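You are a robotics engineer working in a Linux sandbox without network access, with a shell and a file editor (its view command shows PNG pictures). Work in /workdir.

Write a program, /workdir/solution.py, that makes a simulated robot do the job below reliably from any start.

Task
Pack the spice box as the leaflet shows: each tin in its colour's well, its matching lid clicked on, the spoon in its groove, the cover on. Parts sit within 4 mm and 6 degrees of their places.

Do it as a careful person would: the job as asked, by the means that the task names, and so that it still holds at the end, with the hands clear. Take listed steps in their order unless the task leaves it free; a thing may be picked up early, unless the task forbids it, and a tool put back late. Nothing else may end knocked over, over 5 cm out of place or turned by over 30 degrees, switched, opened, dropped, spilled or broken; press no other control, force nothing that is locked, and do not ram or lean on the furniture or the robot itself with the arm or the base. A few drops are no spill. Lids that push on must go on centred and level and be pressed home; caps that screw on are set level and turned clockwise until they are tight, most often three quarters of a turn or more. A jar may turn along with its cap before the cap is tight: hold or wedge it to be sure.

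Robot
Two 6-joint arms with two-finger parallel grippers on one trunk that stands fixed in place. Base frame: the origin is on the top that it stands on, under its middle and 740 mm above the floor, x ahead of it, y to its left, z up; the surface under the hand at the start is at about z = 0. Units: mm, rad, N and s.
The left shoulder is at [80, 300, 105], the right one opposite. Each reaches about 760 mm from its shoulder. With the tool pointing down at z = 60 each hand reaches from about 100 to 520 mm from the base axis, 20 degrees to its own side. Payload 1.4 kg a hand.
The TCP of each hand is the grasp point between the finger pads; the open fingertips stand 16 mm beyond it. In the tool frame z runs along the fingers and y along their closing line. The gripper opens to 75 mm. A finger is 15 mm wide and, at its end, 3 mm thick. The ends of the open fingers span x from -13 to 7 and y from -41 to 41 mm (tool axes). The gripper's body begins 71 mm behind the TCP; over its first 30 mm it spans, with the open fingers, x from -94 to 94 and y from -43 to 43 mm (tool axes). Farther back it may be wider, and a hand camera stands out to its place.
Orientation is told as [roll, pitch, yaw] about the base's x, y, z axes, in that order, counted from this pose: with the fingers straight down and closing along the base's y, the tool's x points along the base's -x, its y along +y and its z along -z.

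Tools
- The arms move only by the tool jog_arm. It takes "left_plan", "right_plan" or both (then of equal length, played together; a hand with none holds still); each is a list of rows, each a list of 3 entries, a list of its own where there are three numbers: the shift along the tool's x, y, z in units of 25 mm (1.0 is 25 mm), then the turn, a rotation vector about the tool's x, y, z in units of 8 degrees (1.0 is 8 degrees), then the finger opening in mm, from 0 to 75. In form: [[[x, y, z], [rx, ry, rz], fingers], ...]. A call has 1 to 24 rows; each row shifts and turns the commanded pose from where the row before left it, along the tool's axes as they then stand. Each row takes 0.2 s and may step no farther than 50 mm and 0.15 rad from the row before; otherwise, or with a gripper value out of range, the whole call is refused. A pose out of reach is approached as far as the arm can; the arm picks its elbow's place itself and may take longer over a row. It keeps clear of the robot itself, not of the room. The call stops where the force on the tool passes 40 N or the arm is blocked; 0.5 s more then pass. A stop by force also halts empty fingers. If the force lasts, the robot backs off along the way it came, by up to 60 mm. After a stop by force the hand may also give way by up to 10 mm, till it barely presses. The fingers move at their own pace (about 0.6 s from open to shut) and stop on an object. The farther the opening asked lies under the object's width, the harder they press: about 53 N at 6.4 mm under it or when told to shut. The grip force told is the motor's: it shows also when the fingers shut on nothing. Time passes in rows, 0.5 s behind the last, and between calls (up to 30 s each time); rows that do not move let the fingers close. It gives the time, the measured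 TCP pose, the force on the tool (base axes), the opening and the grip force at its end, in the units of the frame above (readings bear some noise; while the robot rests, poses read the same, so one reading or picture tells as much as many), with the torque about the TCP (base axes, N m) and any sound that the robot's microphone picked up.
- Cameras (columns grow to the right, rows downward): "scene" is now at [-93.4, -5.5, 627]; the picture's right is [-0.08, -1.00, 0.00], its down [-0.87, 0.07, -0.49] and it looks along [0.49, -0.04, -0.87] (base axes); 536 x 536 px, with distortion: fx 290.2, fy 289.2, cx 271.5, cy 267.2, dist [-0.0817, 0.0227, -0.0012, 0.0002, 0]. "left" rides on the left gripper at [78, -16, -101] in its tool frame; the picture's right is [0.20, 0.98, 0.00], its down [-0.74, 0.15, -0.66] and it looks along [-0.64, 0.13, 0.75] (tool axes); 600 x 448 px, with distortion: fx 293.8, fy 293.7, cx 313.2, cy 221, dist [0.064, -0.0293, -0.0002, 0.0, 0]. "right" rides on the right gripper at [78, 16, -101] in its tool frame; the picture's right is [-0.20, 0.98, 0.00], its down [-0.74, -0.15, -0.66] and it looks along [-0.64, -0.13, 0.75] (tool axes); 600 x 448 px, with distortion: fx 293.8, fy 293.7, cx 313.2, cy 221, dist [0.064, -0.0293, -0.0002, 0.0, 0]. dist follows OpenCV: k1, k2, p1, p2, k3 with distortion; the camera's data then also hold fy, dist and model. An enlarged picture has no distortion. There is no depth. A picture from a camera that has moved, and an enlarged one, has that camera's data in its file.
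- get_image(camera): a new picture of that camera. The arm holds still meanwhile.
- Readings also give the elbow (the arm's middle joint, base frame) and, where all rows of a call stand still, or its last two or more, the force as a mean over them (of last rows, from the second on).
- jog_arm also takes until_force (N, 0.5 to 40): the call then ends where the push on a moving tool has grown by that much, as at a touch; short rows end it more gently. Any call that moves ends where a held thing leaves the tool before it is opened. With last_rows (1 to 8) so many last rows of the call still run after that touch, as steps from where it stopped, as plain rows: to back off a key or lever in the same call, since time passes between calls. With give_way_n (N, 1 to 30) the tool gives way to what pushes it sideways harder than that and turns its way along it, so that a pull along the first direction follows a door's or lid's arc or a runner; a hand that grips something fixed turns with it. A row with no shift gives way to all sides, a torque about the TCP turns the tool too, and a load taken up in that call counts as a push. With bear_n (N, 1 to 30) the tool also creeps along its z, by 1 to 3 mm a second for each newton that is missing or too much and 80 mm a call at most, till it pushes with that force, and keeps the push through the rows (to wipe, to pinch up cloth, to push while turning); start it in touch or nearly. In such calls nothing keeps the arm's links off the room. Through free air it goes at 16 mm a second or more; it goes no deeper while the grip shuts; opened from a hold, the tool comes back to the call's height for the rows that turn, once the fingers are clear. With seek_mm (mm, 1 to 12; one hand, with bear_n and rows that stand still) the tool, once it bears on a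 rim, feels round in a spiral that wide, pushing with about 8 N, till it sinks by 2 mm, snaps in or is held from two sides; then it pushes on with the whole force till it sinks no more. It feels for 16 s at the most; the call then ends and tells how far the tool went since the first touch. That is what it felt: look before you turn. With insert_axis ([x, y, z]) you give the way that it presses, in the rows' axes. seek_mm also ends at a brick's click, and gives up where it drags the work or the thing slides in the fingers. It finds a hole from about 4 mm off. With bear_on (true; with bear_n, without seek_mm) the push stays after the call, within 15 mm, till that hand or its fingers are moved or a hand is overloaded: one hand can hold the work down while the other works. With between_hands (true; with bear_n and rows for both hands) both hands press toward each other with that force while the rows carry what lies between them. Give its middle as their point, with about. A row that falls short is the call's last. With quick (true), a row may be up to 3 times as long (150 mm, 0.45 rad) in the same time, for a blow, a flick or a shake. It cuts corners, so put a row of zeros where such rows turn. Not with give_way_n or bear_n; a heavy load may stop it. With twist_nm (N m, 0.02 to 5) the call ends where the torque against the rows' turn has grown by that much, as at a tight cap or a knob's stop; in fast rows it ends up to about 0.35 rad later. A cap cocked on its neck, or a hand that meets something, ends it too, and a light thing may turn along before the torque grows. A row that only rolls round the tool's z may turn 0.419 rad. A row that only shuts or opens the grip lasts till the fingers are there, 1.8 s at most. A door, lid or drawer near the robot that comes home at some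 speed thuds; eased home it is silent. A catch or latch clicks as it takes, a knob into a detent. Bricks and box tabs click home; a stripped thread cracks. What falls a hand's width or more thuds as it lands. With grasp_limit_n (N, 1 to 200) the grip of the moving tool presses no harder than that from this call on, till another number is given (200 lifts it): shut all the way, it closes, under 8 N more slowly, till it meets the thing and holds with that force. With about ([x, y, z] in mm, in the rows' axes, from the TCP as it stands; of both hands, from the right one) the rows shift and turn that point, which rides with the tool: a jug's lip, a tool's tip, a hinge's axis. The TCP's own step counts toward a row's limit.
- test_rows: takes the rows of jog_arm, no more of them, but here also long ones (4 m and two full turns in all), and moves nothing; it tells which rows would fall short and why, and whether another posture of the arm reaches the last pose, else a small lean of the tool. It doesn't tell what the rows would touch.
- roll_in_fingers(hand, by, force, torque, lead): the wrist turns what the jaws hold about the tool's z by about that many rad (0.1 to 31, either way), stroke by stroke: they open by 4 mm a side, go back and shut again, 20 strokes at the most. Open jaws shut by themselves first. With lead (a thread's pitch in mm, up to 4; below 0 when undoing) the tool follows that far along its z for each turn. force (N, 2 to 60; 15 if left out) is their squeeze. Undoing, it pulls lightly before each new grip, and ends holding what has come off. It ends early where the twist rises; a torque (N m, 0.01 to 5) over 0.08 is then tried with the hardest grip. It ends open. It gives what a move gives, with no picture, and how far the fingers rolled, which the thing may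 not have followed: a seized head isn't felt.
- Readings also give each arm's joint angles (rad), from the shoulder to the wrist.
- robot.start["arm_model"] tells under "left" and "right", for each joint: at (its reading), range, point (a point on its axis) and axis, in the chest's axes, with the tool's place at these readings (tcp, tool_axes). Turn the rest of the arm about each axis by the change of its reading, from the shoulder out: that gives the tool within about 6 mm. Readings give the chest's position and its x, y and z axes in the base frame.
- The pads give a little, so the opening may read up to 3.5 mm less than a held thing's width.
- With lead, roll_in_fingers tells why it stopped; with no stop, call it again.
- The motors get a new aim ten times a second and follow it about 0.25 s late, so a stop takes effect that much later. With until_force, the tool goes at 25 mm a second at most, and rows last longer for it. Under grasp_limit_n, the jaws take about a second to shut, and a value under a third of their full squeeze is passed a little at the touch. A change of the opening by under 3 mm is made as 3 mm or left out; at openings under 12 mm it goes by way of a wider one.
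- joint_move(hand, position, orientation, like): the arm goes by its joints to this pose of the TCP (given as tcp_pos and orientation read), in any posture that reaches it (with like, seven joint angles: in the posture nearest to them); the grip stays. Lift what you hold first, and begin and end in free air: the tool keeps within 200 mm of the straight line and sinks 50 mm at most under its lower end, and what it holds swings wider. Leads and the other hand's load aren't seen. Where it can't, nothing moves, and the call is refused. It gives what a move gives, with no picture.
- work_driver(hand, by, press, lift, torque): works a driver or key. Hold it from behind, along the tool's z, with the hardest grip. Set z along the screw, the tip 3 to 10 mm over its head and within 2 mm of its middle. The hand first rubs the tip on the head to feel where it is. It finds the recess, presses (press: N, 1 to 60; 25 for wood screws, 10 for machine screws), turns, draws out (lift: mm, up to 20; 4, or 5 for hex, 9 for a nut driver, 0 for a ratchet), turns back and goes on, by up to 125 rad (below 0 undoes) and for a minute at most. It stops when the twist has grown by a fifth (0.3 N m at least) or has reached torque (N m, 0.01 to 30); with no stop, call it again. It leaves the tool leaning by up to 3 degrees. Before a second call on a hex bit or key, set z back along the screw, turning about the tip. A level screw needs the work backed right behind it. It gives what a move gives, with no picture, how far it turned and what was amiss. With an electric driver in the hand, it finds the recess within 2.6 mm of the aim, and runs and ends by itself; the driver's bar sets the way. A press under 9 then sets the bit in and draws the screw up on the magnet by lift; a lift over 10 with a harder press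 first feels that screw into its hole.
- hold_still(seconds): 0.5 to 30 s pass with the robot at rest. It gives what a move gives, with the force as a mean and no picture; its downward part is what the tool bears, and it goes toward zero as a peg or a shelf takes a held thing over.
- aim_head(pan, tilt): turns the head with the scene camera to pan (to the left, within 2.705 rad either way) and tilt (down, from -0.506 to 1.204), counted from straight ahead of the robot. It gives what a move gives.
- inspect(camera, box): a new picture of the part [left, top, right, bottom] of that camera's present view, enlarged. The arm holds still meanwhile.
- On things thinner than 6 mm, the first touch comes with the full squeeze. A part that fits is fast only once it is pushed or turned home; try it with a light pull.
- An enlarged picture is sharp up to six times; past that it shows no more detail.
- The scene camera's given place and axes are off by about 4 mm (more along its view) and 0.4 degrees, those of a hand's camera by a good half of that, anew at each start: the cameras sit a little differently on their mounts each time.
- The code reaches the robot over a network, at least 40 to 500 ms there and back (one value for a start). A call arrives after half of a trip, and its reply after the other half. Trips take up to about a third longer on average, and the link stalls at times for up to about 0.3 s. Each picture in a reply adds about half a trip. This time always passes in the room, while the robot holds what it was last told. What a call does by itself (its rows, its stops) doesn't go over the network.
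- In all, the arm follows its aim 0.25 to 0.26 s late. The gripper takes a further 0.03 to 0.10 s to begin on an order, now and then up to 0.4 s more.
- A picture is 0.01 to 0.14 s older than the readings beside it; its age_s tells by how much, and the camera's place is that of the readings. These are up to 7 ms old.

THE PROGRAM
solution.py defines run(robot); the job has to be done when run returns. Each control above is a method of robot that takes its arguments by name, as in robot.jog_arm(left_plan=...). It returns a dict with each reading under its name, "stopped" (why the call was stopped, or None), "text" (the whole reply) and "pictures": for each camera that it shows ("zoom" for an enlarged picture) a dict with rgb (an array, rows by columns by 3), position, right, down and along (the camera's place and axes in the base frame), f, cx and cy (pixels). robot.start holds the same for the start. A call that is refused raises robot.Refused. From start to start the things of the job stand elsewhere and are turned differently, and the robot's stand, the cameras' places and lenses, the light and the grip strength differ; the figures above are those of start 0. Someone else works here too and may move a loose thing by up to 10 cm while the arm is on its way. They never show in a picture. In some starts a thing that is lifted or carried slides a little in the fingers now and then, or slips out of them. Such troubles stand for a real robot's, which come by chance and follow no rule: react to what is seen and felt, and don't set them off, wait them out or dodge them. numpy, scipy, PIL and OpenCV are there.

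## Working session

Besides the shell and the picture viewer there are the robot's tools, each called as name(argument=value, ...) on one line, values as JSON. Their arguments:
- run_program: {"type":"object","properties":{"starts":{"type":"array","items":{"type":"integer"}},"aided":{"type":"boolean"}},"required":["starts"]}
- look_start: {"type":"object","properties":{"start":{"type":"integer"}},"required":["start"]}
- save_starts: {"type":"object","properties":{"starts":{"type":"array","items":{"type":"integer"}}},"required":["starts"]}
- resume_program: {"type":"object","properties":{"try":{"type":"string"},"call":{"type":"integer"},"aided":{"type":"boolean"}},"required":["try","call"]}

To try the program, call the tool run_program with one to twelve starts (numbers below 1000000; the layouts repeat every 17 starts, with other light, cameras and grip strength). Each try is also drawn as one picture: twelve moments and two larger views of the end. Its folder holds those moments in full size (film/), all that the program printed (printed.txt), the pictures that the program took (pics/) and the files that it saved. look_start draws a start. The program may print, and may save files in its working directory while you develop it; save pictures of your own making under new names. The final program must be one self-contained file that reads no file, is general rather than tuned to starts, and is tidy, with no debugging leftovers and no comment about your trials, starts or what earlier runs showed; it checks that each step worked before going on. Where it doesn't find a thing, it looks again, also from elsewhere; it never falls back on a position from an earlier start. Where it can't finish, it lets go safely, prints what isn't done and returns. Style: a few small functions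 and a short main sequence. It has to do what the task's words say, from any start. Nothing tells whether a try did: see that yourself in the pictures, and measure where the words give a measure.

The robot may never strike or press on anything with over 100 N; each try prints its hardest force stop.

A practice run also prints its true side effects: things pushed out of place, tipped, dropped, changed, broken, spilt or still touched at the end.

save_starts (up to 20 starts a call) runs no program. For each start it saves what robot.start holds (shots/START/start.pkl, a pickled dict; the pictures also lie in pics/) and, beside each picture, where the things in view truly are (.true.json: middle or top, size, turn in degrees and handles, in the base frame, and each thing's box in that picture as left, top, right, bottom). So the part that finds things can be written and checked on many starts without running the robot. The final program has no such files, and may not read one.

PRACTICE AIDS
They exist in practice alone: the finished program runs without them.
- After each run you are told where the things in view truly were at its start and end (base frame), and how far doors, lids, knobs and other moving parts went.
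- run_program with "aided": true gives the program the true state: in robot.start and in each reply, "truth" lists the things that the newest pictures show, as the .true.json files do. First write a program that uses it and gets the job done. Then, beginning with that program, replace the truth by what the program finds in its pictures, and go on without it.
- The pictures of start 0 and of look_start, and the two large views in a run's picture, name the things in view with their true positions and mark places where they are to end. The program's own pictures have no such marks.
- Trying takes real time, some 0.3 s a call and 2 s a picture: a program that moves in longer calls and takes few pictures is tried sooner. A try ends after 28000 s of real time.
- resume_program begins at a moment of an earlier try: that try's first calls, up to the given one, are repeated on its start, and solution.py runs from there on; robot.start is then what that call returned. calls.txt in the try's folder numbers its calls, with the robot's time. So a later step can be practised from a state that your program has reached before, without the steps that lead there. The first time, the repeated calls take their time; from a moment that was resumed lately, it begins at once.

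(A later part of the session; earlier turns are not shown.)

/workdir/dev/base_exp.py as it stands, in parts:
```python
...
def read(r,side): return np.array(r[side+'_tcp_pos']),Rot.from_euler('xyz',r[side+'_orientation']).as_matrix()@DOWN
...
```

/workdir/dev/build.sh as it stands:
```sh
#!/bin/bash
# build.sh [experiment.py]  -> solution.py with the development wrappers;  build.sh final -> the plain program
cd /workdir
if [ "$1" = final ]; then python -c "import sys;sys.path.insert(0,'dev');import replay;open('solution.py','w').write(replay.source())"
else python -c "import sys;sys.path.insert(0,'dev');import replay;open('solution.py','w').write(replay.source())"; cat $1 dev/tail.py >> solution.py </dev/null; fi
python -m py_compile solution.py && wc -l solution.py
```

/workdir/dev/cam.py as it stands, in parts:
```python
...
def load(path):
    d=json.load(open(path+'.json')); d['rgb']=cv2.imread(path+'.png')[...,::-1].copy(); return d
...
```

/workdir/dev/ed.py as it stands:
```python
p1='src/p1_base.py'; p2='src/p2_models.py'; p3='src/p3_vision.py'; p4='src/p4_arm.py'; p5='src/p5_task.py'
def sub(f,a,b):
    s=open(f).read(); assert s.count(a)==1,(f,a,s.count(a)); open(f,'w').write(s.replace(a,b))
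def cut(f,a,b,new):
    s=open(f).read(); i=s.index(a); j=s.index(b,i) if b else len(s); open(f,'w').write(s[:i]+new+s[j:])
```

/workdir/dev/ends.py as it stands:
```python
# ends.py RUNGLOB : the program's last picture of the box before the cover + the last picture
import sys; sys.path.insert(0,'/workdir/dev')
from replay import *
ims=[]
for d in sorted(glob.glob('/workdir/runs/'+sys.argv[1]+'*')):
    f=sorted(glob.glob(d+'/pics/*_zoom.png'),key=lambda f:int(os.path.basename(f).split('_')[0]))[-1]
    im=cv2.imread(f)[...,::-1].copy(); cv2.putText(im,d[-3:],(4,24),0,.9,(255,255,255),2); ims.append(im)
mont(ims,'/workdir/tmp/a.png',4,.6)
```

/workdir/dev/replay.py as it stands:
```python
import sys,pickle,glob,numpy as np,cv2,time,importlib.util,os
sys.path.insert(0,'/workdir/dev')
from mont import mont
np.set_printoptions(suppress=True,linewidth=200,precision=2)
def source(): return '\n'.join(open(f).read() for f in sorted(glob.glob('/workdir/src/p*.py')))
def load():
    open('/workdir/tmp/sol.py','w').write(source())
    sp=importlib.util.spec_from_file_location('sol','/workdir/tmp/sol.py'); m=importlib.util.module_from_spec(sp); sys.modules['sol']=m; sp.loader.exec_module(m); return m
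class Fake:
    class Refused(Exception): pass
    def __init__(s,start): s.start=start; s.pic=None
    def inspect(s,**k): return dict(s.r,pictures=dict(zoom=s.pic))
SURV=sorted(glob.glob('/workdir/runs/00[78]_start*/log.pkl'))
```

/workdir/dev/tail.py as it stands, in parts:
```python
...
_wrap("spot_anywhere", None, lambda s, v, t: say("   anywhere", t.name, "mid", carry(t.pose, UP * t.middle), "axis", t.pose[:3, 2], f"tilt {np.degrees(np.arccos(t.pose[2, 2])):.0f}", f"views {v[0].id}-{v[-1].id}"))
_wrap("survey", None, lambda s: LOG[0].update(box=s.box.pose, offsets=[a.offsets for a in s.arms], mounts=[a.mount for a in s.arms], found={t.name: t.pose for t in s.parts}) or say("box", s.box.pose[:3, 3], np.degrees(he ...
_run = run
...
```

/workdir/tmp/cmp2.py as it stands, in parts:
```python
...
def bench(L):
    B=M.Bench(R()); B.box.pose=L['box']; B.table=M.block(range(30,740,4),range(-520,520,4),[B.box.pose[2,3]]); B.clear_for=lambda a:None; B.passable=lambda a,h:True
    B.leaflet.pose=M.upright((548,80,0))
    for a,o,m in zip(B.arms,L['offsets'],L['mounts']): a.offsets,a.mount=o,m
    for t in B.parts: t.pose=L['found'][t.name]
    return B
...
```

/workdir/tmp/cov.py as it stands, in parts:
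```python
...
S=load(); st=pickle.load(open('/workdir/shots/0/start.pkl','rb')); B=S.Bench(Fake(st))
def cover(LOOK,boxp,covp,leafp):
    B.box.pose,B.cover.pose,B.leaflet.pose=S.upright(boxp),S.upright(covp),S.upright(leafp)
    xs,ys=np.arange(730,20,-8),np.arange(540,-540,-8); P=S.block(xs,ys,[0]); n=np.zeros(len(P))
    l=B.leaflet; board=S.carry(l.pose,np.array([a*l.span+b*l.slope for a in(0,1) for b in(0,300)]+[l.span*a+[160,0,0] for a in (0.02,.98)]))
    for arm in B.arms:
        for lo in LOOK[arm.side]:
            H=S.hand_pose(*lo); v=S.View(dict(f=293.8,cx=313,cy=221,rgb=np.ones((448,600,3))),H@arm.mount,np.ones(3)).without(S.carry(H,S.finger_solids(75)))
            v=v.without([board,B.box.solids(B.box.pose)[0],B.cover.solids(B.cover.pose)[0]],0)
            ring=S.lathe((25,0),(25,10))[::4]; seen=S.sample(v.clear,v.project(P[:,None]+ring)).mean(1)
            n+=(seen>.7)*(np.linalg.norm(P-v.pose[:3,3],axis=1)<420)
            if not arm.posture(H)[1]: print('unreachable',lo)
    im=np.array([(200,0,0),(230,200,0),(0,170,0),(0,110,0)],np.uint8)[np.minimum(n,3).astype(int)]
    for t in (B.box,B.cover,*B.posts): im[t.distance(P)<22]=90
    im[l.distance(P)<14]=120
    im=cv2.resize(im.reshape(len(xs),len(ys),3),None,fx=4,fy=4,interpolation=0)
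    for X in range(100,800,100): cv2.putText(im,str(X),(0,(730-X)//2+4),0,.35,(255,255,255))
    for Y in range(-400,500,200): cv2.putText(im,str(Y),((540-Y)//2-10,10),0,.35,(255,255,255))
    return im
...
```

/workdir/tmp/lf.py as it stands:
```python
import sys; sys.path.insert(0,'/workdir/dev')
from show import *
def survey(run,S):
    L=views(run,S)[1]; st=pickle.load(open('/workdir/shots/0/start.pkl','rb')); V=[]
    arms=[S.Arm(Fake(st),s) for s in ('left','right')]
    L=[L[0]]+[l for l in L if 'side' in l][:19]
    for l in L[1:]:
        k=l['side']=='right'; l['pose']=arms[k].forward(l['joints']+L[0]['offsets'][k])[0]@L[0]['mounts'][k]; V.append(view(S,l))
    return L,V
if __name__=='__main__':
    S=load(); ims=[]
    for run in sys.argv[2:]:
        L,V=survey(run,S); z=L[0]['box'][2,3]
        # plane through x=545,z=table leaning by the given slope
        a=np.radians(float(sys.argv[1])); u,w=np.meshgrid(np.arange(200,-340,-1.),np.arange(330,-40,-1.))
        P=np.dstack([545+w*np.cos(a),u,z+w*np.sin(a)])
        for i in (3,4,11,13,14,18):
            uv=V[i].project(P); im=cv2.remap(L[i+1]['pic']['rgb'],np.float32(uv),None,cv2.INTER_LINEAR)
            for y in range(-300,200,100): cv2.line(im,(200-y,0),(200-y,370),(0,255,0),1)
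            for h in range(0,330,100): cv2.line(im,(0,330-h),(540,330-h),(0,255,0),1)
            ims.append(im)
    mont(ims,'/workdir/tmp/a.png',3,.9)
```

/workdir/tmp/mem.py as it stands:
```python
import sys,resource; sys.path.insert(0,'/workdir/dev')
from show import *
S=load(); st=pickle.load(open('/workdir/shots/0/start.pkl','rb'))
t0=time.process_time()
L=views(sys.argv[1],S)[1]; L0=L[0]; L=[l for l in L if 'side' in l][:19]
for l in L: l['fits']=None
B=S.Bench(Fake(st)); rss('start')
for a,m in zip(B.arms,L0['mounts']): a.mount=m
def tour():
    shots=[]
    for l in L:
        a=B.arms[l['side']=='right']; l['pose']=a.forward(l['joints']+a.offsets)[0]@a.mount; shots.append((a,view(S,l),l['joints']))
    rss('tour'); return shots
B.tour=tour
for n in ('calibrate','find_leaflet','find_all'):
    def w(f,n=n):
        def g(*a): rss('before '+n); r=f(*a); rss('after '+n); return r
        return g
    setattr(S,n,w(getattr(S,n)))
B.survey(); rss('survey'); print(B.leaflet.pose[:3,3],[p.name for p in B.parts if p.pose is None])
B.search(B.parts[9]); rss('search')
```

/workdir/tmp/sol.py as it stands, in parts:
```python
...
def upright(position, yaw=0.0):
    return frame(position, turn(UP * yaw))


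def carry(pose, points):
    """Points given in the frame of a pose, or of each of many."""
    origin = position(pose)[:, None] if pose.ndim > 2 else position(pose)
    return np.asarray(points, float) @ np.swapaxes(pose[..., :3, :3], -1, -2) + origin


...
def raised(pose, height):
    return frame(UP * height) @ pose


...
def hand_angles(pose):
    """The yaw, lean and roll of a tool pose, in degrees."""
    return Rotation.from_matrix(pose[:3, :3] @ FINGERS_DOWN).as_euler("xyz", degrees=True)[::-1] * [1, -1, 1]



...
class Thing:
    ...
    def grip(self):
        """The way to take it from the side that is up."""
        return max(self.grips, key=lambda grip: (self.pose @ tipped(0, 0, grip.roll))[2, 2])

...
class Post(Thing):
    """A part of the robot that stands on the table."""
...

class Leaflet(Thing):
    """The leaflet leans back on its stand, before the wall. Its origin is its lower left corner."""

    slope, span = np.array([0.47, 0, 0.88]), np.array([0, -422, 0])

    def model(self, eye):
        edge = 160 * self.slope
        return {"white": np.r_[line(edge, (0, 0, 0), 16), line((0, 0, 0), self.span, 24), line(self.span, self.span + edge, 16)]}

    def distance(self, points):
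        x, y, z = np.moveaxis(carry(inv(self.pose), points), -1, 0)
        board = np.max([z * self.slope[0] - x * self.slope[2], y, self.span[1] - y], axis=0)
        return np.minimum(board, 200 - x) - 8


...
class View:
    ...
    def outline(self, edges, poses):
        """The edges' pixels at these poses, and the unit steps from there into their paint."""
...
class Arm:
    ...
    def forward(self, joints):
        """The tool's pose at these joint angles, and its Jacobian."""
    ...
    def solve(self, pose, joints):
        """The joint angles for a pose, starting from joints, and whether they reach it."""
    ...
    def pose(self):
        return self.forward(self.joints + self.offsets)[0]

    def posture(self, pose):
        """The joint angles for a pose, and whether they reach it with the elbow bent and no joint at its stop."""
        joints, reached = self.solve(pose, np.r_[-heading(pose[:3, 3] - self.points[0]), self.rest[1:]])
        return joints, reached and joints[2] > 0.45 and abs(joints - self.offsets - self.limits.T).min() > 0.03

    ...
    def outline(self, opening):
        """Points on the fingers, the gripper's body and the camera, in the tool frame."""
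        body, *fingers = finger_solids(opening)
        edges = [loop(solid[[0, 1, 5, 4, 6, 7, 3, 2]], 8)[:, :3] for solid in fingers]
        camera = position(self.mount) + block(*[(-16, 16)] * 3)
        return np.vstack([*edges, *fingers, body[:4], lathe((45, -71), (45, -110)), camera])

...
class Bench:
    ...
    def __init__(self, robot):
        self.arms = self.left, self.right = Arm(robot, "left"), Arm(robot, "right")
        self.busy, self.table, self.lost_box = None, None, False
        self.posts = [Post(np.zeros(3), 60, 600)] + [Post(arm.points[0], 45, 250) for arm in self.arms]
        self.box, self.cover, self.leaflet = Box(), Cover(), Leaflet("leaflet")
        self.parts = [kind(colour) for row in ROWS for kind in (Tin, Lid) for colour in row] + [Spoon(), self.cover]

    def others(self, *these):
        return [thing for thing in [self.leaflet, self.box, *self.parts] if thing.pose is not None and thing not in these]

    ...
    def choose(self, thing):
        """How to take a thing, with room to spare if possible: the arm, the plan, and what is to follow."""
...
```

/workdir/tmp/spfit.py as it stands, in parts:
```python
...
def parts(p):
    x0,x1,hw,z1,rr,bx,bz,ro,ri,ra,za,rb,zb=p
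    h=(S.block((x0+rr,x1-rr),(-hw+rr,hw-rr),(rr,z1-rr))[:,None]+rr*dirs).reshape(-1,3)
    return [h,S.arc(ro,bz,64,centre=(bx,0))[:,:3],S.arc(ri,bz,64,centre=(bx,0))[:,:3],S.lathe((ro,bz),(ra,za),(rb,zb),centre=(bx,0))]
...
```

```bash
cd /workdir && cat > tmp/e.py <<'E'
import sys; sys.path.insert(0,'dev')
from ed import *
sub(p2,'''class Leaflet(Thing):''','''class Fringe:
    """The table to both sides of the work, where other things may lie. The hands keep off it unless there is no other way."""

    def distance(self, points):
        aside = 450 - abs(points[..., 1])
        return np.maximum(aside, points[..., 2] - 18 + 0.4 * aside).clip(2)


class Leaflet(Thing):''')
s=open(p5).read().replace('self.posts = [Post(np.zeros(3), 60, 600)]','self.fixtures = [Fringe(), Post(np.zeros(3), 60, 600)]').replace('self.posts','self.fixtures'); open(p5,'w').write(s)
sub('dev/tail.py','update(box=s.box.pose,','update(leaflet=s.leaflet.pose, box=s.box.pose,')
sub('tmp/cov.py','*B.posts','*B.fixtures[1:]')
sub('tmp/cmp2.py',"B.passable=lambda a,h:True","B.passable=lambda a,h:a.solve(S.raised(a.forward(a.posture(h)[0]-a.offsets)[0],60),a.posture(h)[0])[1] and a.posture(S.raised(h,60))[0][2]>.3")
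sub('tmp/cmp2.py',"M.upright((548,80,0))","L.get('leaflet',M.upright((542,76,0)))")
E
python tmp/e.py; cat > tmp/q.py <<'E'
import sys; sys.path.insert(0,'/workdir/tmp')
from cmp2 import *
for d in sorted(glob.glob('/workdir/runs/02[14]_*')+glob.glob('/workdir/runs/030_*')+glob.glob('/workdir/runs/031_start13[68]')):
    B=bench(pickle.load(open(d+'/log.pkl','rb'))[0]); out=[]; F=B.fixtures
    for t in B.parts[:-1]:
        if t.pose is None: continue
        if abs(t.pose[1,3])>330:
            o=[]
            for B.fixtures in (F[1:],F):
                try:
                    arm,(hand,hold),seq=B.choose(t); P=S.carry(hand,arm.outline(t.grip.opening)); room=min(x.distance(P).min() for x in B.others(t))
                    o.append(f"{arm.side[0]}{seq.__name__[:3]} y{S.hand_angles(hand)[0]:.0f} l{S.hand_angles(hand)[1]:.0f} r{room:.0f} f{F[0].distance(P).min():.0f}")
                except S.Trouble: o.append('NOPLAN'); break
            if o[0]!=o[-1] or 'NOPLAN' in o or o[0].endswith('f2'): out.append(t.name+' '+' -> '.join(o))
        t.pose=None
    if out: print(d[-3:],'; '.join(out),flush=True)
E
timeout 570 python tmp/q.py
```

```text
101 brown lid rset y40 l44 r13 f2 -> rset y40 l39 r5 f2
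102 brown lid rset y43 l35 r11 f2 -> rset y43 l30 r3 f2
104 white tin rset y0 l20 r11 f11 -> rset y-60 l21 r14 f20
110 brown lid rset y66 l33 r9 f2 -> rset y56 l28 r5 f4
114 black tin rset y-24 l20 r24 f3 -> rset y-84 l21 r24 f15
118 brown lid rset y40 l39 r8 f2 -> rset y-19 l29 r3 f5
119 brown lid rset y42 l35 r9 f2 -> rset y42 l30 r1 f2
120 brown lid rset y71 l39 r9 f2 -> rset y51 l29 r3 f17
121 white tin rset y5 l19 r12 f10 -> rset y-5 l20 r9 f10; brown lid rset y41 l29 r9 f5 -> rset y12 l45 r10 f6
127 brown lid rset y57 l34 r7 f2 -> rset y57 l29 r5 f5
128 black tin rset y-21 l19 r23 f7 -> rset y-51 l19 r27 f13
129 red tin lsea y18 l19 r35 f5 -> lsea y67 l19 r34 f13; brown lid rset y60 l49 r3 f2 -> rset y60 l49 r3 f2; blue tin lsea y26 l20 r92 f12 -> lsea y36 l21 r94 f15
136 brown lid rset y42 l35 r9 f2 -> rset y42 l30 r2 f2
```

```bash
cd /workdir && cat > tmp/e.py <<'E'
import sys; sys.path.insert(0,'dev')
from ed import *
sub(p2,'''        aside = 450 - abs(points[..., 1])
        return np.maximum(aside, points[..., 2] - 18 + 0.4 * aside).clip(2)
''','''        return np.maximum(450 - abs(points[..., 1]), points[..., 2] - 14).clip(2)
''')
E
python tmp/e.py; timeout 570 python tmp/q.py
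```

```text
101 brown lid rset y40 l44 r13 f2 -> rset y40 l39 r5 f2
118 brown lid rset y40 l39 r8 f2 -> rset y-19 l29 r3 f5
129 red tin lsea y18 l19 r35 f6 -> lsea y28 l19 r34 f8; brown lid rset y60 l49 r3 f2 -> rset y60 l49 r3 f2; blue tin lsea y26 l20 r92 f12 -> lsea y36 l21 r94 f14
```

```bash
cd /workdir; dev/build.sh && cp -r src src_v8 && sed -i 's/\[:19\]/[:21]/' tmp/lf.py tmp/mem.py tmp/calchk.py
```

```text
1410 solution.py
```

run_program(starts=[136,140,141,142,143,144,145,146])

```text
start 136: the program ran to its end; ended at 803 s after 716 calls; force stops 0; side effects: none; picture: runs/032_start136/film.png
truly, at the start (base frame, mm): spice box middle [394.0, 114.0, 14.0], turned -94.0 degrees; yellow turmeric tin middle [367.0, 268.0, 20.0], turned -83.0 degrees; black pepper tin middle [226.0, -306.0, 20.0], turned -65.0 degrees; red chilli tin middle [433.0, 364.0, 20.0], turned -85.0 degrees; green fennel tin middle [216.0, 248.0, 20.0], turned -75.0 degrees; white salt tin middle [433.0, -402.0, 20.0], turned -90.0 degrees; brown cumin tin middle [352.0, 364.0, 20.0], turned -77.0 degrees; purple mustard tin middle [445.0, 290.0, 20.0], turned -82.0 degrees; blue dal tin middle [272.0, 338.0, 20.0], turned -82.0 degrees; spice spoon middle [607.0, 169.0, 10.0], turned -79.0 degrees; spice box cover middle [410.0, -254.0, 40.0], turned -91.0 degrees; yellow tin lid middle [174.0, 175.0, 12.0], turned -13.0 degrees; black tin lid middle [489.0, -47.0, 12.0], turned 21.0 degrees; red tin lid middle [522.0, 283.0, 12.0], turned 9.0 degrees; green tin lid middle [135.0, -82.0, 12.0], turned -20.0 degrees; white tin lid middle [523.0, 360.0, 12.0], turned 6.0 degrees
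truly, at the end (base frame, mm): spice box middle [394.0, 114.0, 14.0], turned -94.0 degrees; yellow turmeric tin middle [474.0, 169.0, 28.0], turned -134.0 degrees; black pepper tin middle [470.0, 109.0, 28.0], turned 41.0 degrees; red chilli tin middle [466.0, 49.0, 28.0], turned -129.0 degrees; green fennel tin middle [415.0, 172.0, 28.0], turned -81.0 degrees; white salt tin middle [411.0, 113.0, 28.0], turned -58.0 degrees; brown cumin tin middle [405.0, 52.0, 28.0], turned -128.0 degrees; orange sambar tin middle [356.0, 177.0, 28.0], turned 16.0 degrees; purple mustard tin middle [351.0, 116.0, 28.0], turned -116.0 degrees; blue dal tin middle [346.0, 57.0, 28.0], turned -123.0 degrees; spice spoon middle [302.0, 122.0, 30.0], turned -94.0 degrees; spice box cover middle [393.0, 114.0, 56.0], turned -95.0 degrees; yellow tin lid middle [474.0, 169.0, 53.0], turned 4.0 degrees; black tin lid middle [470.0, 109.0, 53.0], turned 52.0 degrees; red tin lid middle [466.0, 49.0, 53.0], turned -21.0 degrees; green tin lid middle [415.0, 172.0, 53.0], turned 47.0 degrees
Setback: the spoon does not go home.
Setback: the spoon is not where it was.
The spice box is packed.

start 140: the program ran to its end; ended at 805 s after 799 calls; force stops 0; side effects: none; picture: runs/032_start140/film.png
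truly, at the start (base frame, mm): spice box middle [411.0, 105.0, 14.0], turned -89.0 degrees; yellow turmeric tin middle [360.0, 260.0, 20.0], turned -60.0 degrees; black pepper tin middle [366.0, -390.0, 20.0], turned -104.0 degrees; red chilli tin middle [436.0, 340.0, 20.0], turned -71.0 degrees; green fennel tin middle [285.0, 253.0, 20.0], turned -93.0 degrees; white salt tin middle [443.0, -386.0, 20.0], turned -87.0 degrees; brown cumin tin middle [340.0, 366.0, 20.0], turned -79.0 degrees; orange sambar tin middle [148.0, -375.0, 20.0], turned -84.0 degrees; purple mustard tin middle [433.0, 273.0, 20.0], turned -90.0 degrees; blue dal tin middle [242.0, 356.0, 20.0], turned -78.0 degrees; spice spoon middle [609.0, 179.0, 10.0], turned -103.0 degrees; spice box cover middle [409.0, -235.0, 40.0], turned -92.0 degrees; yellow tin lid middle [211.0, 203.0, 12.0], turned 1.0 degrees; black tin lid middle [472.0, -75.0, 12.0], turned 35.0 degrees; red tin lid middle [522.0, 281.0, 12.0], turned 11.0 degrees; green tin lid middle [144.0, -82.0, 12.0], turned 14.0 degrees
truly, at the end (base frame, mm): spice box middle [411.0, 105.0, 14.0], turned -89.0 degrees; yellow turmeric tin middle [488.0, 167.0, 28.0], turned -109.0 degrees; black pepper tin middle [488.0, 106.0, 28.0], turned -23.0 degrees; red chilli tin middle [488.0, 47.0, 28.0], turned -82.0 degrees; green fennel tin middle [426.0, 166.0, 28.0], turned -84.0 degrees; white salt tin middle [427.0, 105.0, 28.0], turned 80.0 degrees; brown cumin tin middle [429.0, 45.0, 28.0], turned -129.0 degrees; purple mustard tin middle [368.0, 104.0, 28.0], turned -125.0 degrees; blue dal tin middle [369.0, 45.0, 28.0], turned -135.0 degrees; spice spoon middle [319.0, 104.0, 30.0], turned -89.0 degrees; spice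 box cover middle [411.0, 106.0, 56.0], turned -89.0 degrees; yellow tin lid middle [488.0, 167.0, 53.0], turned 1.0 degrees; black tin lid middle [488.0, 106.0, 53.0], turned 47.0 degrees; red tin lid middle [488.0, 47.0, 53.0], turned -11.0 degrees; green tin lid middle [426.0, 166.0, 53.0], turned 81.0 degrees; white tin lid middle [427.0, 105.0, 53.0], turned -60.0 degrees
Setback: the arm was stopped at the orange tin.
The spice box is packed.

start 141: the program ran to its end; ended at 818 s after 725 calls; force stops 0; side effects: none; picture: runs/032_start141/film.png
truly, at the start (base frame, mm): spice box middle [397.0, 111.0, 14.0], turned -87.0 degrees; yellow turmeric tin middle [368.0, 263.0, 20.0], turned -96.0 degrees; black pepper tin middle [352.0, -380.0, 20.0], turned -91.0 degrees; red chilli tin middle [425.0, 376.0, 20.0], turned -83.0 degrees; green fennel tin middle [197.0, 245.0, 20.0], turned -119.0 degrees; white salt tin middle [447.0, -399.0, 20.0], turned -92.0 degrees; brown cumin tin middle [339.0, 347.0, 20.0], turned -98.0 degrees; purple mustard tin middle [438.0, 295.0, 20.0], turned -68.0 degrees; blue dal tin middle [205.0, 350.0, 20.0], turned -99.0 degrees; spice spoon middle [586.0, 177.0, 10.0], turned -57.0 degrees; spice box cover middle [403.0, -224.0, 40.0], turned -86.0 degrees; yellow tin lid middle [208.0, 171.0, 12.0], turned 0.0 degrees; black tin lid middle [433.0, -47.0, 12.0], turned -18.0 degrees; red tin lid middle [521.0, 278.0, 12.0], turned 5.0 degrees; green tin lid middle [168.0, -97.0, 12.0], turned -11.0 degrees; white tin lid middle [511.0, 370.0, 12.0], turned 11.0 degrees
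truly, at the end (base frame, mm): spice box middle [397.0, 111.0, 14.0], turned -87.0 degrees; yellow turmeric tin middle [470.0, 175.0, 28.0], turned -142.0 degrees; black pepper tin middle [473.0, 115.0, 28.0], turned -104.0 degrees; red chilli tin middle [478.0, 56.0, 28.0], turned -132.0 degrees; green fennel tin middle [411.0, 172.0, 28.0], turned -119.0 degrees; white salt tin middle [414.0, 112.0, 28.0], turned -1.0 degrees; brown cumin tin middle [418.0, 51.0, 28.0], turned -141.0 degrees; orange sambar tin middle [351.0, 168.0, 28.0], turned -17.0 degrees; purple mustard tin middle [355.0, 108.0, 28.0], turned -98.0 degrees; blue dal tin middle [358.0, 48.0, 28.0], turned -171.0 degrees; spice spoon middle [306.0, 106.0, 30.0], turned -87.0 degrees; spice box cover middle [397.0, 110.0, 56.0], turned -87.0 degrees; yellow tin lid middle [470.0, 175.0, 53.0], turned 16.0 degrees; black tin lid middle [473.0, 115.0, 53.0], turned -2.0 degrees; red tin lid middle [478.0, 56.0, 53.0], turned -21.0 degrees; green tin lid middle [411.0, 172.0, 53.0], turned 48.0 degrees
Setback: the arm was stopped at the orange tin.
The spice box is packed.

start 142: the program ran to its end; ended at 873 s after 695 calls; force stops 0; side effects: none; picture: runs/032_start142/film.png
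truly, at the start (base frame, mm): spice box middle [395.0, 111.0, 14.0], turned -85.0 degrees; yellow turmeric tin middle [357.0, 273.0, 20.0], turned -86.0 degrees; black pepper tin middle [353.0, -399.0, 20.0], turned -98.0 degrees; red chilli tin middle [424.0, 395.0, 20.0], turned -91.0 degrees; green fennel tin middle [232.0, 286.0, 20.0], turned -75.0 degrees; white salt tin middle [424.0, -398.0, 20.0], turned -88.0 degrees; brown cumin tin middle [353.0, 392.0, 20.0], turned -97.0 degrees; orange sambar tin middle [187.0, -347.0, 20.0], turned -124.0 degrees; purple mustard tin middle [444.0, 320.0, 20.0], turned -83.0 degrees; blue dal tin middle [273.0, 363.0, 20.0], turned -60.0 degrees; spice spoon middle [559.0, 171.0, 10.0], turned -85.0 degrees; spice box cover middle [390.0, -232.0, 40.0], turned -86.0 degrees; yellow tin lid middle [183.0, 191.0, 12.0], turned 12.0 degrees; black tin lid middle [437.0, -65.0, 12.0], turned 5.0 degrees; red tin lid middle [515.0, 281.0, 12.0], turned -3.0 degrees; green tin lid middle [105.0, -62.0, 12.0], turned -14.0 degrees
truly, at the end (base frame, mm): spice box middle [395.0, 111.0, 14.0], turned -85.0 degrees; yellow turmeric tin middle [467.0, 179.0, 28.0], turned -128.0 degrees; black pepper tin middle [472.0, 119.0, 28.0], turned -23.0 degrees; red chilli tin middle [477.0, 59.0, 28.0], turned -138.0 degrees; white salt tin middle [412.0, 113.0, 28.0], turned 37.0 degrees; brown cumin tin middle [417.0, 53.0, 28.0], turned -144.0 degrees; orange sambar tin middle [347.0, 167.0, 28.0], turned 30.0 degrees; purple mustard tin middle [352.0, 108.0, 28.0], turned -120.0 degrees; blue dal tin middle [358.0, 48.0, 28.0], turned -97.0 degrees; spice spoon middle [303.0, 104.0, 30.0], turned -85.0 degrees; spice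 box cover middle [395.0, 111.0, 56.0], turned -85.0 degrees; yellow tin lid middle [467.0, 179.0, 53.0], turned 21.0 degrees; black tin lid middle [472.0, 119.0, 53.0], turned 18.0 degrees; red tin lid middle [477.0, 59.0, 53.0], turned -35.0 degrees; green tin lid middle [407.0, 172.0, 53.0], turned 62.0 degrees; white tin lid middle [412.0, 113.0, 53.0], turned -43.0 degrees
The spice box is packed.

start 143: the program ran to its end; ended at 783 s after 695 calls; force stops 0; side effects: none; picture: runs/032_start143/film.png
truly, at the start (base frame, mm): spice box middle [408.0, 111.0, 14.0], turned -88.0 degrees; yellow turmeric tin middle [358.0, 273.0, 20.0], turned -104.0 degrees; black pepper tin middle [373.0, -383.0, 20.0], turned -93.0 degrees; red chilli tin middle [437.0, 396.0, 20.0], turned -74.0 degrees; green fennel tin middle [266.0, 284.0, 20.0], turned -107.0 degrees; white salt tin middle [442.0, -388.0, 20.0], turned -112.0 degrees; brown cumin tin middle [359.0, 367.0, 20.0], turned -74.0 degrees; orange sambar tin middle [225.0, -288.0, 20.0], turned -54.0 degrees; purple mustard tin middle [442.0, 271.0, 20.0], turned -90.0 degrees; blue dal tin middle [155.0, 284.0, 20.0], turned -54.0 degrees; spice box cover middle [404.0, -230.0, 40.0], turned -92.0 degrees; yellow tin lid middle [221.0, 187.0, 12.0], turned 32.0 degrees; black tin lid middle [478.0, -65.0, 12.0], turned 30.0 degrees; red tin lid middle [511.0, 264.0, 12.0], turned 4.0 degrees; green tin lid middle [142.0, -127.0, 12.0], turned 34.0 degrees; white tin lid middle [514.0, 374.0, 12.0], turned -13.0 degrees
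truly, at the end (base frame, mm): spice box middle [408.0, 111.0, 14.0], turned -88.0 degrees; yellow turmeric tin middle [482.0, 175.0, 28.0], turned -162.0 degrees; black pepper tin middle [485.0, 115.0, 28.0], turned -72.0 degrees; red chilli tin middle [488.0, 55.0, 28.0], turned -111.0 degrees; white salt tin middle [424.0, 112.0, 28.0], turned -15.0 degrees; brown cumin tin middle [427.0, 53.0, 28.0], turned -118.0 degrees; purple mustard tin middle [365.0, 109.0, 28.0], turned -131.0 degrees; blue dal tin middle [367.0, 49.0, 28.0], turned 156.0 degrees; spice spoon middle [315.0, 107.0, 30.0], turned -88.0 degrees; spice box cover middle [408.0, 112.0, 56.0], turned -87.0 degrees; yellow tin lid middle [482.0, 175.0, 53.0], turned 35.0 degrees; black tin lid middle [485.0, 115.0, 53.0], turned 48.0 degrees; red tin lid middle [488.0, 55.0, 53.0], turned -15.0 degrees; green tin lid middle [422.0, 172.0, 53.0], turned 104.0 degrees; white tin lid middle [424.0, 112.0, 53.0], turned -55.0 degrees; brown tin lid middle [427.0, 53.0, 53.0], turned 35.0 degrees
The spice box is packed.

start 144: the program ran to its end; ended at 901 s after 746 calls; force stops 0; side effects: none; picture: runs/032_start144/film.png
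truly, at the start (base frame, mm): spice box middle [397.0, 106.0, 14.0], turned -87.0 degrees; yellow turmeric tin middle [339.0, 268.0, 20.0], turned -105.0 degrees; black pepper tin middle [354.0, -400.0, 20.0], turned -95.0 degrees; red chilli tin middle [432.0, 345.0, 20.0], turned -109.0 degrees; green fennel tin middle [264.0, 266.0, 20.0], turned -123.0 degrees; white salt tin middle [433.0, -402.0, 20.0], turned -90.0 degrees; brown cumin tin middle [346.0, 398.0, 20.0], turned -107.0 degrees; orange sambar tin middle [178.0, -276.0, 20.0], turned -73.0 degrees; purple mustard tin middle [428.0, 274.0, 20.0], turned -107.0 degrees; blue dal tin middle [262.0, 357.0, 20.0], turned -84.0 degrees; spice spoon middle [570.0, 166.0, 10.0], turned -82.0 degrees; spice box cover middle [405.0, -250.0, 40.0], turned -93.0 degrees; yellow tin lid middle [223.0, 174.0, 12.0], turned 8.0 degrees; black tin lid middle [432.0, -56.0, 12.0], turned 31.0 degrees; red tin lid middle [524.0, 270.0, 12.0], turned -3.0 degrees; green tin lid middle [132.0, -114.0, 12.0], turned 8.0 degrees
truly, at the end (base frame, mm): spice box middle [397.0, 106.0, 14.0], turned -87.0 degrees; yellow turmeric tin middle [471.0, 170.0, 28.0], turned 174.0 degrees; black pepper tin middle [475.0, 110.0, 28.0], turned -108.0 degrees; red chilli tin middle [477.0, 51.0, 28.0], turned -141.0 degrees; green fennel tin middle [411.0, 167.0, 28.0], turned -133.0 degrees; white salt tin middle [414.0, 107.0, 28.0], turned 94.0 degrees; brown cumin tin middle [417.0, 46.0, 28.0], turned -141.0 degrees; orange sambar tin middle [352.0, 163.0, 28.0], turned 52.0 degrees; purple mustard tin middle [355.0, 104.0, 28.0], turned -133.0 degrees; blue dal tin middle [358.0, 44.0, 28.0], turned -146.0 degrees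; spice spoon middle [308.0, 100.0, 30.0], turned -87.0 degrees; spice box cover middle [398.0, 105.0, 56.0], turned -87.0 degrees; yellow tin lid middle [471.0, 170.0, 53.0], turned 19.0 degrees; black tin lid middle [475.0, 110.0, 53.0], turned 46.0 degrees; red tin lid middle [477.0, 51.0, 53.0], turned -35.0 degrees; green tin lid middle [411.0, 167.0, 53.0], turned 77.0 degrees
Setback: the yellow tin is not where it was.
The spice box is packed.

start 145: the program ran to its end; ended at 987 s after 716 calls; force stops 0; side effects: none; picture: runs/032_start145/film.png
truly, at the start (base frame, mm): spice box middle [402.0, 110.0, 14.0], turned -96.0 degrees; yellow turmeric tin middle [350.0, 286.0, 20.0], turned -91.0 degrees; black pepper tin middle [341.0, -416.0, 20.0], turned -92.0 degrees; red chilli tin middle [445.0, 371.0, 20.0], turned -90.0 degrees; green fennel tin middle [235.0, 289.0, 20.0], turned -101.0 degrees; white salt tin middle [435.0, -397.0, 20.0], turned -87.0 degrees; brown cumin tin middle [350.0, 351.0, 20.0], turned -73.0 degrees; orange sambar tin middle [214.0, -276.0, 20.0], turned -72.0 degrees; purple mustard tin middle [427.0, 294.0, 20.0], turned -92.0 degrees; blue dal tin middle [221.0, 366.0, 20.0], turned -74.0 degrees; spice spoon middle [599.0, 173.0, 10.0], turned -70.0 degrees; spice box cover middle [396.0, -221.0, 40.0], turned -83.0 degrees; yellow tin lid middle [197.0, 179.0, 12.0], turned -4.0 degrees; black tin lid middle [508.0, -50.0, 12.0], turned -7.0 degrees; red tin lid middle [504.0, 275.0, 12.0], turned 1.0 degrees; green tin lid middle [105.0, -74.0, 12.0], turned 13.0 degrees
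truly, at the end (base frame, mm): spice box middle [402.0, 110.0, 14.0], turned -96.0 degrees; yellow turmeric tin middle [484.0, 163.0, 28.0], turned -149.0 degrees; black pepper tin middle [478.0, 102.0, 28.0], turned -4.0 degrees; red chilli tin middle [473.0, 43.0, 28.0], turned -132.0 degrees; white salt tin middle [419.0, 108.0, 28.0], turned 48.0 degrees; brown cumin tin middle [413.0, 48.0, 28.0], turned -120.0 degrees; purple mustard tin middle [360.0, 113.0, 28.0], turned -140.0 degrees; blue dal tin middle [354.0, 54.0, 28.0], turned -153.0 degrees; spice spoon middle [310.0, 120.0, 30.0], turned -96.0 degrees; spice box cover middle [402.0, 110.0, 56.0], turned -96.0 degrees; yellow tin lid middle [484.0, 163.0, 53.0], turned 14.0 degrees; black tin lid middle [478.0, 102.0, 53.0], turned 9.0 degrees; red tin lid middle [473.0, 43.0, 53.0], turned -21.0 degrees; green tin lid middle [425.0, 168.0, 53.0], turned 115.0 degrees; white tin lid middle [419.0, 108.0, 53.0], turned -37.0 degrees; brown tin lid middle [413.0, 48.0, 53.0], turned 114.0 degrees
Setback: the cover is not in the fingers.
The spice box is packed.

start 146: the program ran to its end; ended at 823 s after 722 calls; force stops 0; side effects: none; picture: runs/032_start146/film.png
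truly, at the start (base frame, mm): spice box middle [389.0, 120.0, 14.0], turned -91.0 degrees; yellow turmeric tin middle [338.0, 270.0, 20.0], turned -96.0 degrees; black pepper tin middle [368.0, -400.0, 20.0], turned -91.0 degrees; red chilli tin middle [421.0, 399.0, 20.0], turned -92.0 degrees; green fennel tin middle [247.0, 267.0, 20.0], turned -84.0 degrees; white salt tin middle [433.0, -400.0, 20.0], turned -88.0 degrees; brown cumin tin middle [350.0, 347.0, 20.0], turned -94.0 degrees; orange sambar tin middle [200.0, -270.0, 20.0], turned -117.0 degrees; purple mustard tin middle [414.0, 290.0, 20.0], turned -91.0 degrees; blue dal tin middle [266.0, 400.0, 20.0], turned -52.0 degrees; spice spoon middle [570.0, 160.0, 10.0], turned -87.0 degrees; spice box cover middle [397.0, -238.0, 40.0], turned -92.0 degrees; yellow tin lid middle [213.0, 196.0, 12.0], turned -5.0 degrees; black tin lid middle [457.0, -61.0, 12.0], turned -13.0 degrees; red tin lid middle [484.0, 280.0, 12.0], turned -2.0 degrees; green tin lid middle [144.0, -137.0, 12.0], turned 7.0 degrees
truly, at the end (base frame, mm): spice box middle [389.0, 120.0, 14.0], turned -91.0 degrees; yellow turmeric tin middle [468.0, 178.0, 28.0], turned -144.0 degrees; black pepper tin middle [466.0, 119.0, 28.0], turned -16.0 degrees; red chilli tin middle [464.0, 59.0, 28.0], turned -146.0 degrees; white salt tin middle [407.0, 120.0, 28.0], turned 18.0 degrees; brown cumin tin middle [404.0, 60.0, 28.0], turned -131.0 degrees; purple mustard tin middle [345.0, 122.0, 28.0], turned -129.0 degrees; blue dal tin middle [345.0, 62.0, 28.0], turned -116.0 degrees; spice spoon middle [298.0, 122.0, 30.0], turned -91.0 degrees; spice box cover middle [389.0, 120.0, 56.0], turned -91.0 degrees; yellow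 tin lid middle [468.0, 178.0, 53.0], turned -4.0 degrees; black tin lid middle [466.0, 119.0, 53.0], turned 18.0 degrees; red tin lid middle [464.0, 59.0, 53.0], turned -27.0 degrees; green tin lid middle [408.0, 180.0, 53.0], turned 67.0 degrees; white tin lid middle [407.0, 120.0, 53.0], turned -38.0 degrees; brown tin lid middle [404.0, 60.0, 53.0], turned 78.0 degrees
Setback: the black lid is not where it was.
The spice box is packed.
```

```bash
cd /workdir; grep -v test_rows runs/032_start136/out.txt | awk '/advance spoon/{f=1} /advance cover/{f=0} f' | grep -v "fit support\|sight_box" | tr -s ' ' | cut -c1-135 | head -48; for s in 140 141; do grep -v test_rows runs/032_start$s/out.txt | grep -B4 -A2 "TROUBLE the arm was stopped" | tr -s ' ' | cut -c1-230; done; python dev/ends.py 032
```

```text
 678.2 #598 == advance spoon [605.2 146. -18.9]
 678.2 #599 pick left spoon [603.5 154.8 4.7] yaw -89 lean 38 roll 9
 682.5 #600 move l travel [603.5 154.8 49.7] err [5.1 0.1 4.2] [-0.1 -1.1 0.4] F [-3.6, 0.2, -0.8] w 33.90
 682.5 #601 fit look_at spoon v191 0.73/85 sc0.39 d [-8.7 -0.8 3.4] [-3.7 1.3 2.7] at [596.5 145.2 -15.4]
 683.7 #602 move l pick [591.5 154.2 33. ] err [-0.5 1.4 -6.1] [-0.1 0.8 -0.1] F [1.0, -0.5, -0.1] w 33.90
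 683.7 #603 fit look_at spoon v192 0.89/166 sc0.49 d [-0.1 -2.6 5.6] [ 6.7 -1.9 0.2] at [596.4 142.7 -9.8]
 685.1 #604 move l pick [594.1 150.6 13.8] err [0.6 0.6 2.2] [-0.1 -0.4 -0.1] F [1.3, 0.4, 1.1] w 33.90
 685.1 #605 fit look_at spoon v193 0.89/170 sc0.43 d [-0.5 0.4 -0.6] [ 0.2 -0.1 0. ] at [595.9 143.1 -10.4]
 686.2 #606 move l pick [593.6 151. 13.2] err [-0.6 0.3 -0.3] [-0.1 0.2 0.2] F [1.2, 1.2, 1.0] w 33.90
 686.2 #607 fit look_at spoon v194 0.91/173 sc0.36 d [-0. -0. 0.] [0. 0. 0.] at [595.9 143.1 -10.3]
 688.8 #609 move l pick [591.5 151.7 34.4] err [0. 1.2 2.2] [-0. 0.2 0.1] F [-2.5, -0.1, -1.2] w 11.20
 688.8 #610 fit look_at_load spoon v195 0.84/123 sc0.46 d [ 0.1 -1.1 5.4] [2.8 0.9 0.6] at [595.7 143.6 18.5]
 688.8 #610 seat spoon
 692.6 #612 move l travel [290.1 119.9 78.5] err [-0.9 0.5 -2.5] [-0.1 0. 0.2] F [0.9, 0.2, 0.7] w 11.20
 692.6 #613 fit look_at_load spoon v196 0.89/130 sc0.16 d [-0.1 0.8 0.2] [ 0.3 -0.3 0. ] at [288. 111.5 56.8]
 694.0 #614 move l line_up [288.1 119.3 56.5] err [-1.7 0.4 -0.9] [ 0.1 0.4 -0.2] F [0.5, 0.0, 0.5] w 11.20
 694.0 #615 fit look_at_load spoon v197 0.75/123 sc0.17 d [ 4.5 -0.4 -0.3] [-0.2 0.1 6.3] at [289.9 110.2 35.9]
 695.4 #616 move l line_up [284.9 120.8 47.4] err [-1.4 1.4 -1.8] [0.2 0.8 0.5] F [-1.6, 0.9, 0.2] w 11.20
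 695.4 #617 fit look_at_load spoon v198 0.74/121 sc0.15 d [ 1.5 -0.3 -0.6] [ 0.6 -0.3 1.9] at [287.4 111.9 25.5]
 695.4 #617 press_home from [-1.2 -0.3 11.6 0.9 0.6 2.1]
 697.2 #618 move l press_home [285. 122.8 30.9] err [ 0.8 -1.6 8.9] [-1.3 0.3 0.8] F [-0.6, 2.0, 5.4] w 11.20
 698.0 #619 move l press_home [285.8 121.2 39.9] err [1. 0.2 0.8] [-0.2 -0.2 0.1] F [1.6, -0.2, 0.0] w 11.20
 699.0 #620 move l seat [285. 122.8 56.9] err [ 0.8 -0.1 0.7] [-0.4 -0.1 0.1] F [0.0, 0.8, -1.1] w 11.20
 699.0 #621 fit look_at_load spoon v199 0.76/126 sc0.14 d [-0.5 -0.2 0.1] [-0.4 0. -0.9] at [288.9 111.8 37.8]
 700.3 #622 move l line_up [284.6 121.4 57.4] err [ 1.3 -1.5 2. ] [-0.4 -0.7 0. ] F [-0.6, -0.2, 0.2] w 11.20
 700.3 #623 fit look_at_load spoon v200 0.79/129 sc0.16 d [ 1.2 0.2 -0. ] [0. 0.1 1.8] at [290.5 109.4 39.5]
 701.5 #624 move l line_up [283.4 121.7 48.4] err [-0. 0.4 0.2] [0.3 0.2 0.3] F [-0.1, 0.0, -0.2] w 10.90
 701.5 #625 fit look_at_load spoon v201 0.80/119 sc0.13 d [ 1.5 -0. 0.6] [-0.6 -0.1 2.1] at [288.9 111.4 29.2]
 701.5 #625 press_home from [ 0.4 -0.6 15.2 -0.2 0.3 2.2]
 703.6 #626 move l press_home [283.3 123. 30.6] err [-1.4 -0.5 10.4] [-0.1 0.1 0.9] F [-1.3, 2.3, 8.4] w 10.90
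 704.4 #627 move l press_home [281.9 122.5 41. ] err [-0.2 0. 0.6] [ 0. -0. 0.] F [0.2, 1.1, 3.0] w 10.90
 705.4 #628 move l seat [283.3 123. 56.6] err [-0.2 -0.3 -0.8] [-0.1 -0.1 0.3] F [-0.6, 0.6, -1.3] w 10.90
 705.4 #629 fit look_at_load spoon v202 0.74/118 sc0.11 d [1.1 0.2 0.8] [-0.2 0. 1.4] at [289.5 111.8 37. ]
 705.4 #629 press_home from [ 0.7 -0.5 22.2 -0.4 -0.2 1.6]
 707.9 #630 move l press_home [283. 123.5 31.4] err [-1.5 -0.7 9.6] [-0.2 0.1 0.4] F [-0.8, 2.0, 9.8] w 10.90
 708.7 #631 move l press_home [281.5 122.8 41. ] err [-0.3 0.1 0.9] [-0.1 0.1 -0.1] F [0.6, -0.5, 2.1] w 10.90
 709.7 #632 move l seat [283. 123.5 57.4] err [ 0.7 1.4 -0.3] [-0.2 0. -0.2] F [-1.0, 0.1, -0.5] w 10.90
 709.7 #632 TROUBLE the spoon does not go home
 709.7 #632 == advance spoon [595.9 143.1 -10.3]
 710.7 #633 move l recover [283.7 124.9 82.1] err [0.1 0.1 0.1] [-0. -0. 0.] F [-0.4, 0.1, -0.6] w 10.90
 710.7 #633 set_down spoon
 715.6 #635 move l travel [208.9 -46. 56.6] err [0.3 0.5 1.6] [ 0.3 -0.2 0. ] F [0.1, 0.1, -0.2] w 10.90
 715.6 #636 fit look_at_load spoon v203 0.68/112 sc0.34 d [-0.3 1. -0. ] [-0. 0.1 1.5] at [220.1 -38.4 38.6]
 717.0 #637 move l set_down [208.6 -46.7 23.7] err [ 0.8 1.6 -0.6] [ 0.1 -0.1 0.3] F [-0.2, 0.7, 1.1] w 10.90
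 718.6 #638 move l set_down [208.6 -46.7 3.7] err [ 0.3 -0.5 12.1] [-0.1 -0.6 -0.8] F [-0.4, 1.9, 6.6] w 10.90
 718.6 #638 let_go yaw -22 lean 39 roll 0 in box [159.4 -51.2 -19.5] F [-0.4, 1.9, 6.6]
 719.4 #639 move l let_go [208.9 -47.2 15.8] err [ 0.5 -0. 0.9] [ 0. -0.1 0.1] F [-0.1, -0.4, 1.5] w 10.90
 721.9 #641 move l let_go [209.4 -47.6 61.7] err [ 0.7 0.9 -1.3] [ 0.2 0.1 -0. ] F [-0.1, 0.8, -0.5] w 17.10
 555.8 #518 move r pick [ 152.6 -368.7 76.9] err [-1.8 -2.5 0.1] [ 0.2 -0.1 -0.4] F [-1.0, -0.8, 1.0] w 64.10
 555.8 #519 fit look_at orange tin v155 0.95/126 sc0.62 d [ 1.6 -0.4 -0.3] [-0. 0. -0.5] at [ 152.4 -370.2 8.6]
 556.8 #520 > jog_arm {} {'right hand out of reach, approached as far as the arm can': "row 1 (row 1: the arm would meet the robot's body; short by 8.0 mm and 0.0 rad)"}
 556.8 #520 move r pick [ 153.6 -369.2 51.5] err [-2.7 -1.4 19.9] [ 0.3 0.3 -0.2] F [-0.4, 0.0, 0.2] w 64.10
 556.8 #520 TROUBLE the arm was stopped at the orange tin
 556.8 #520 == advance orange tin [ 152.4 -370.2 8.6]
 556.8 #584 pick right orange tin [ 154.9 -372. 51.3] yaw -61 lean -11 roll -2
 569.5 #475 move r pick [ 165.4 -360.2 71. ] err [-1.5 -1.4 1.1] [ 0.1 -0.4 0.1] F [-1.2, -0.6, 0.0] w 64.10
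 569.5 #476 fit look_at orange tin v154 0.99/131 sc0.56 d [ 0.4 0. -0.1] [ 0. 0.2 -0.2] at [ 167.8 -358.5 3.6]
 570.6 #477 > jog_arm {} {'right hand out of reach, approached as far as the arm can': "row 1 (row 1: the arm would meet the robot's body; short by 14.0 mm and 0.017 rad)"}
 570.6 #477 move r pick [ 165.8 -360. 45.9] err [-1.9 -1.7 26.2] [ 0.1 -0.4 0.3] F [-0.1, -1.1, 1.1] w 64.10
 570.6 #477 TROUBLE the arm was stopped at the orange tin
 570.6 #477 == advance orange tin [ 167.8 -358.5 3.6]
 570.6 #510 pick right orange tin [ 167.1 -359.7 46.4] yaw 17 lean 9 roll 1
```

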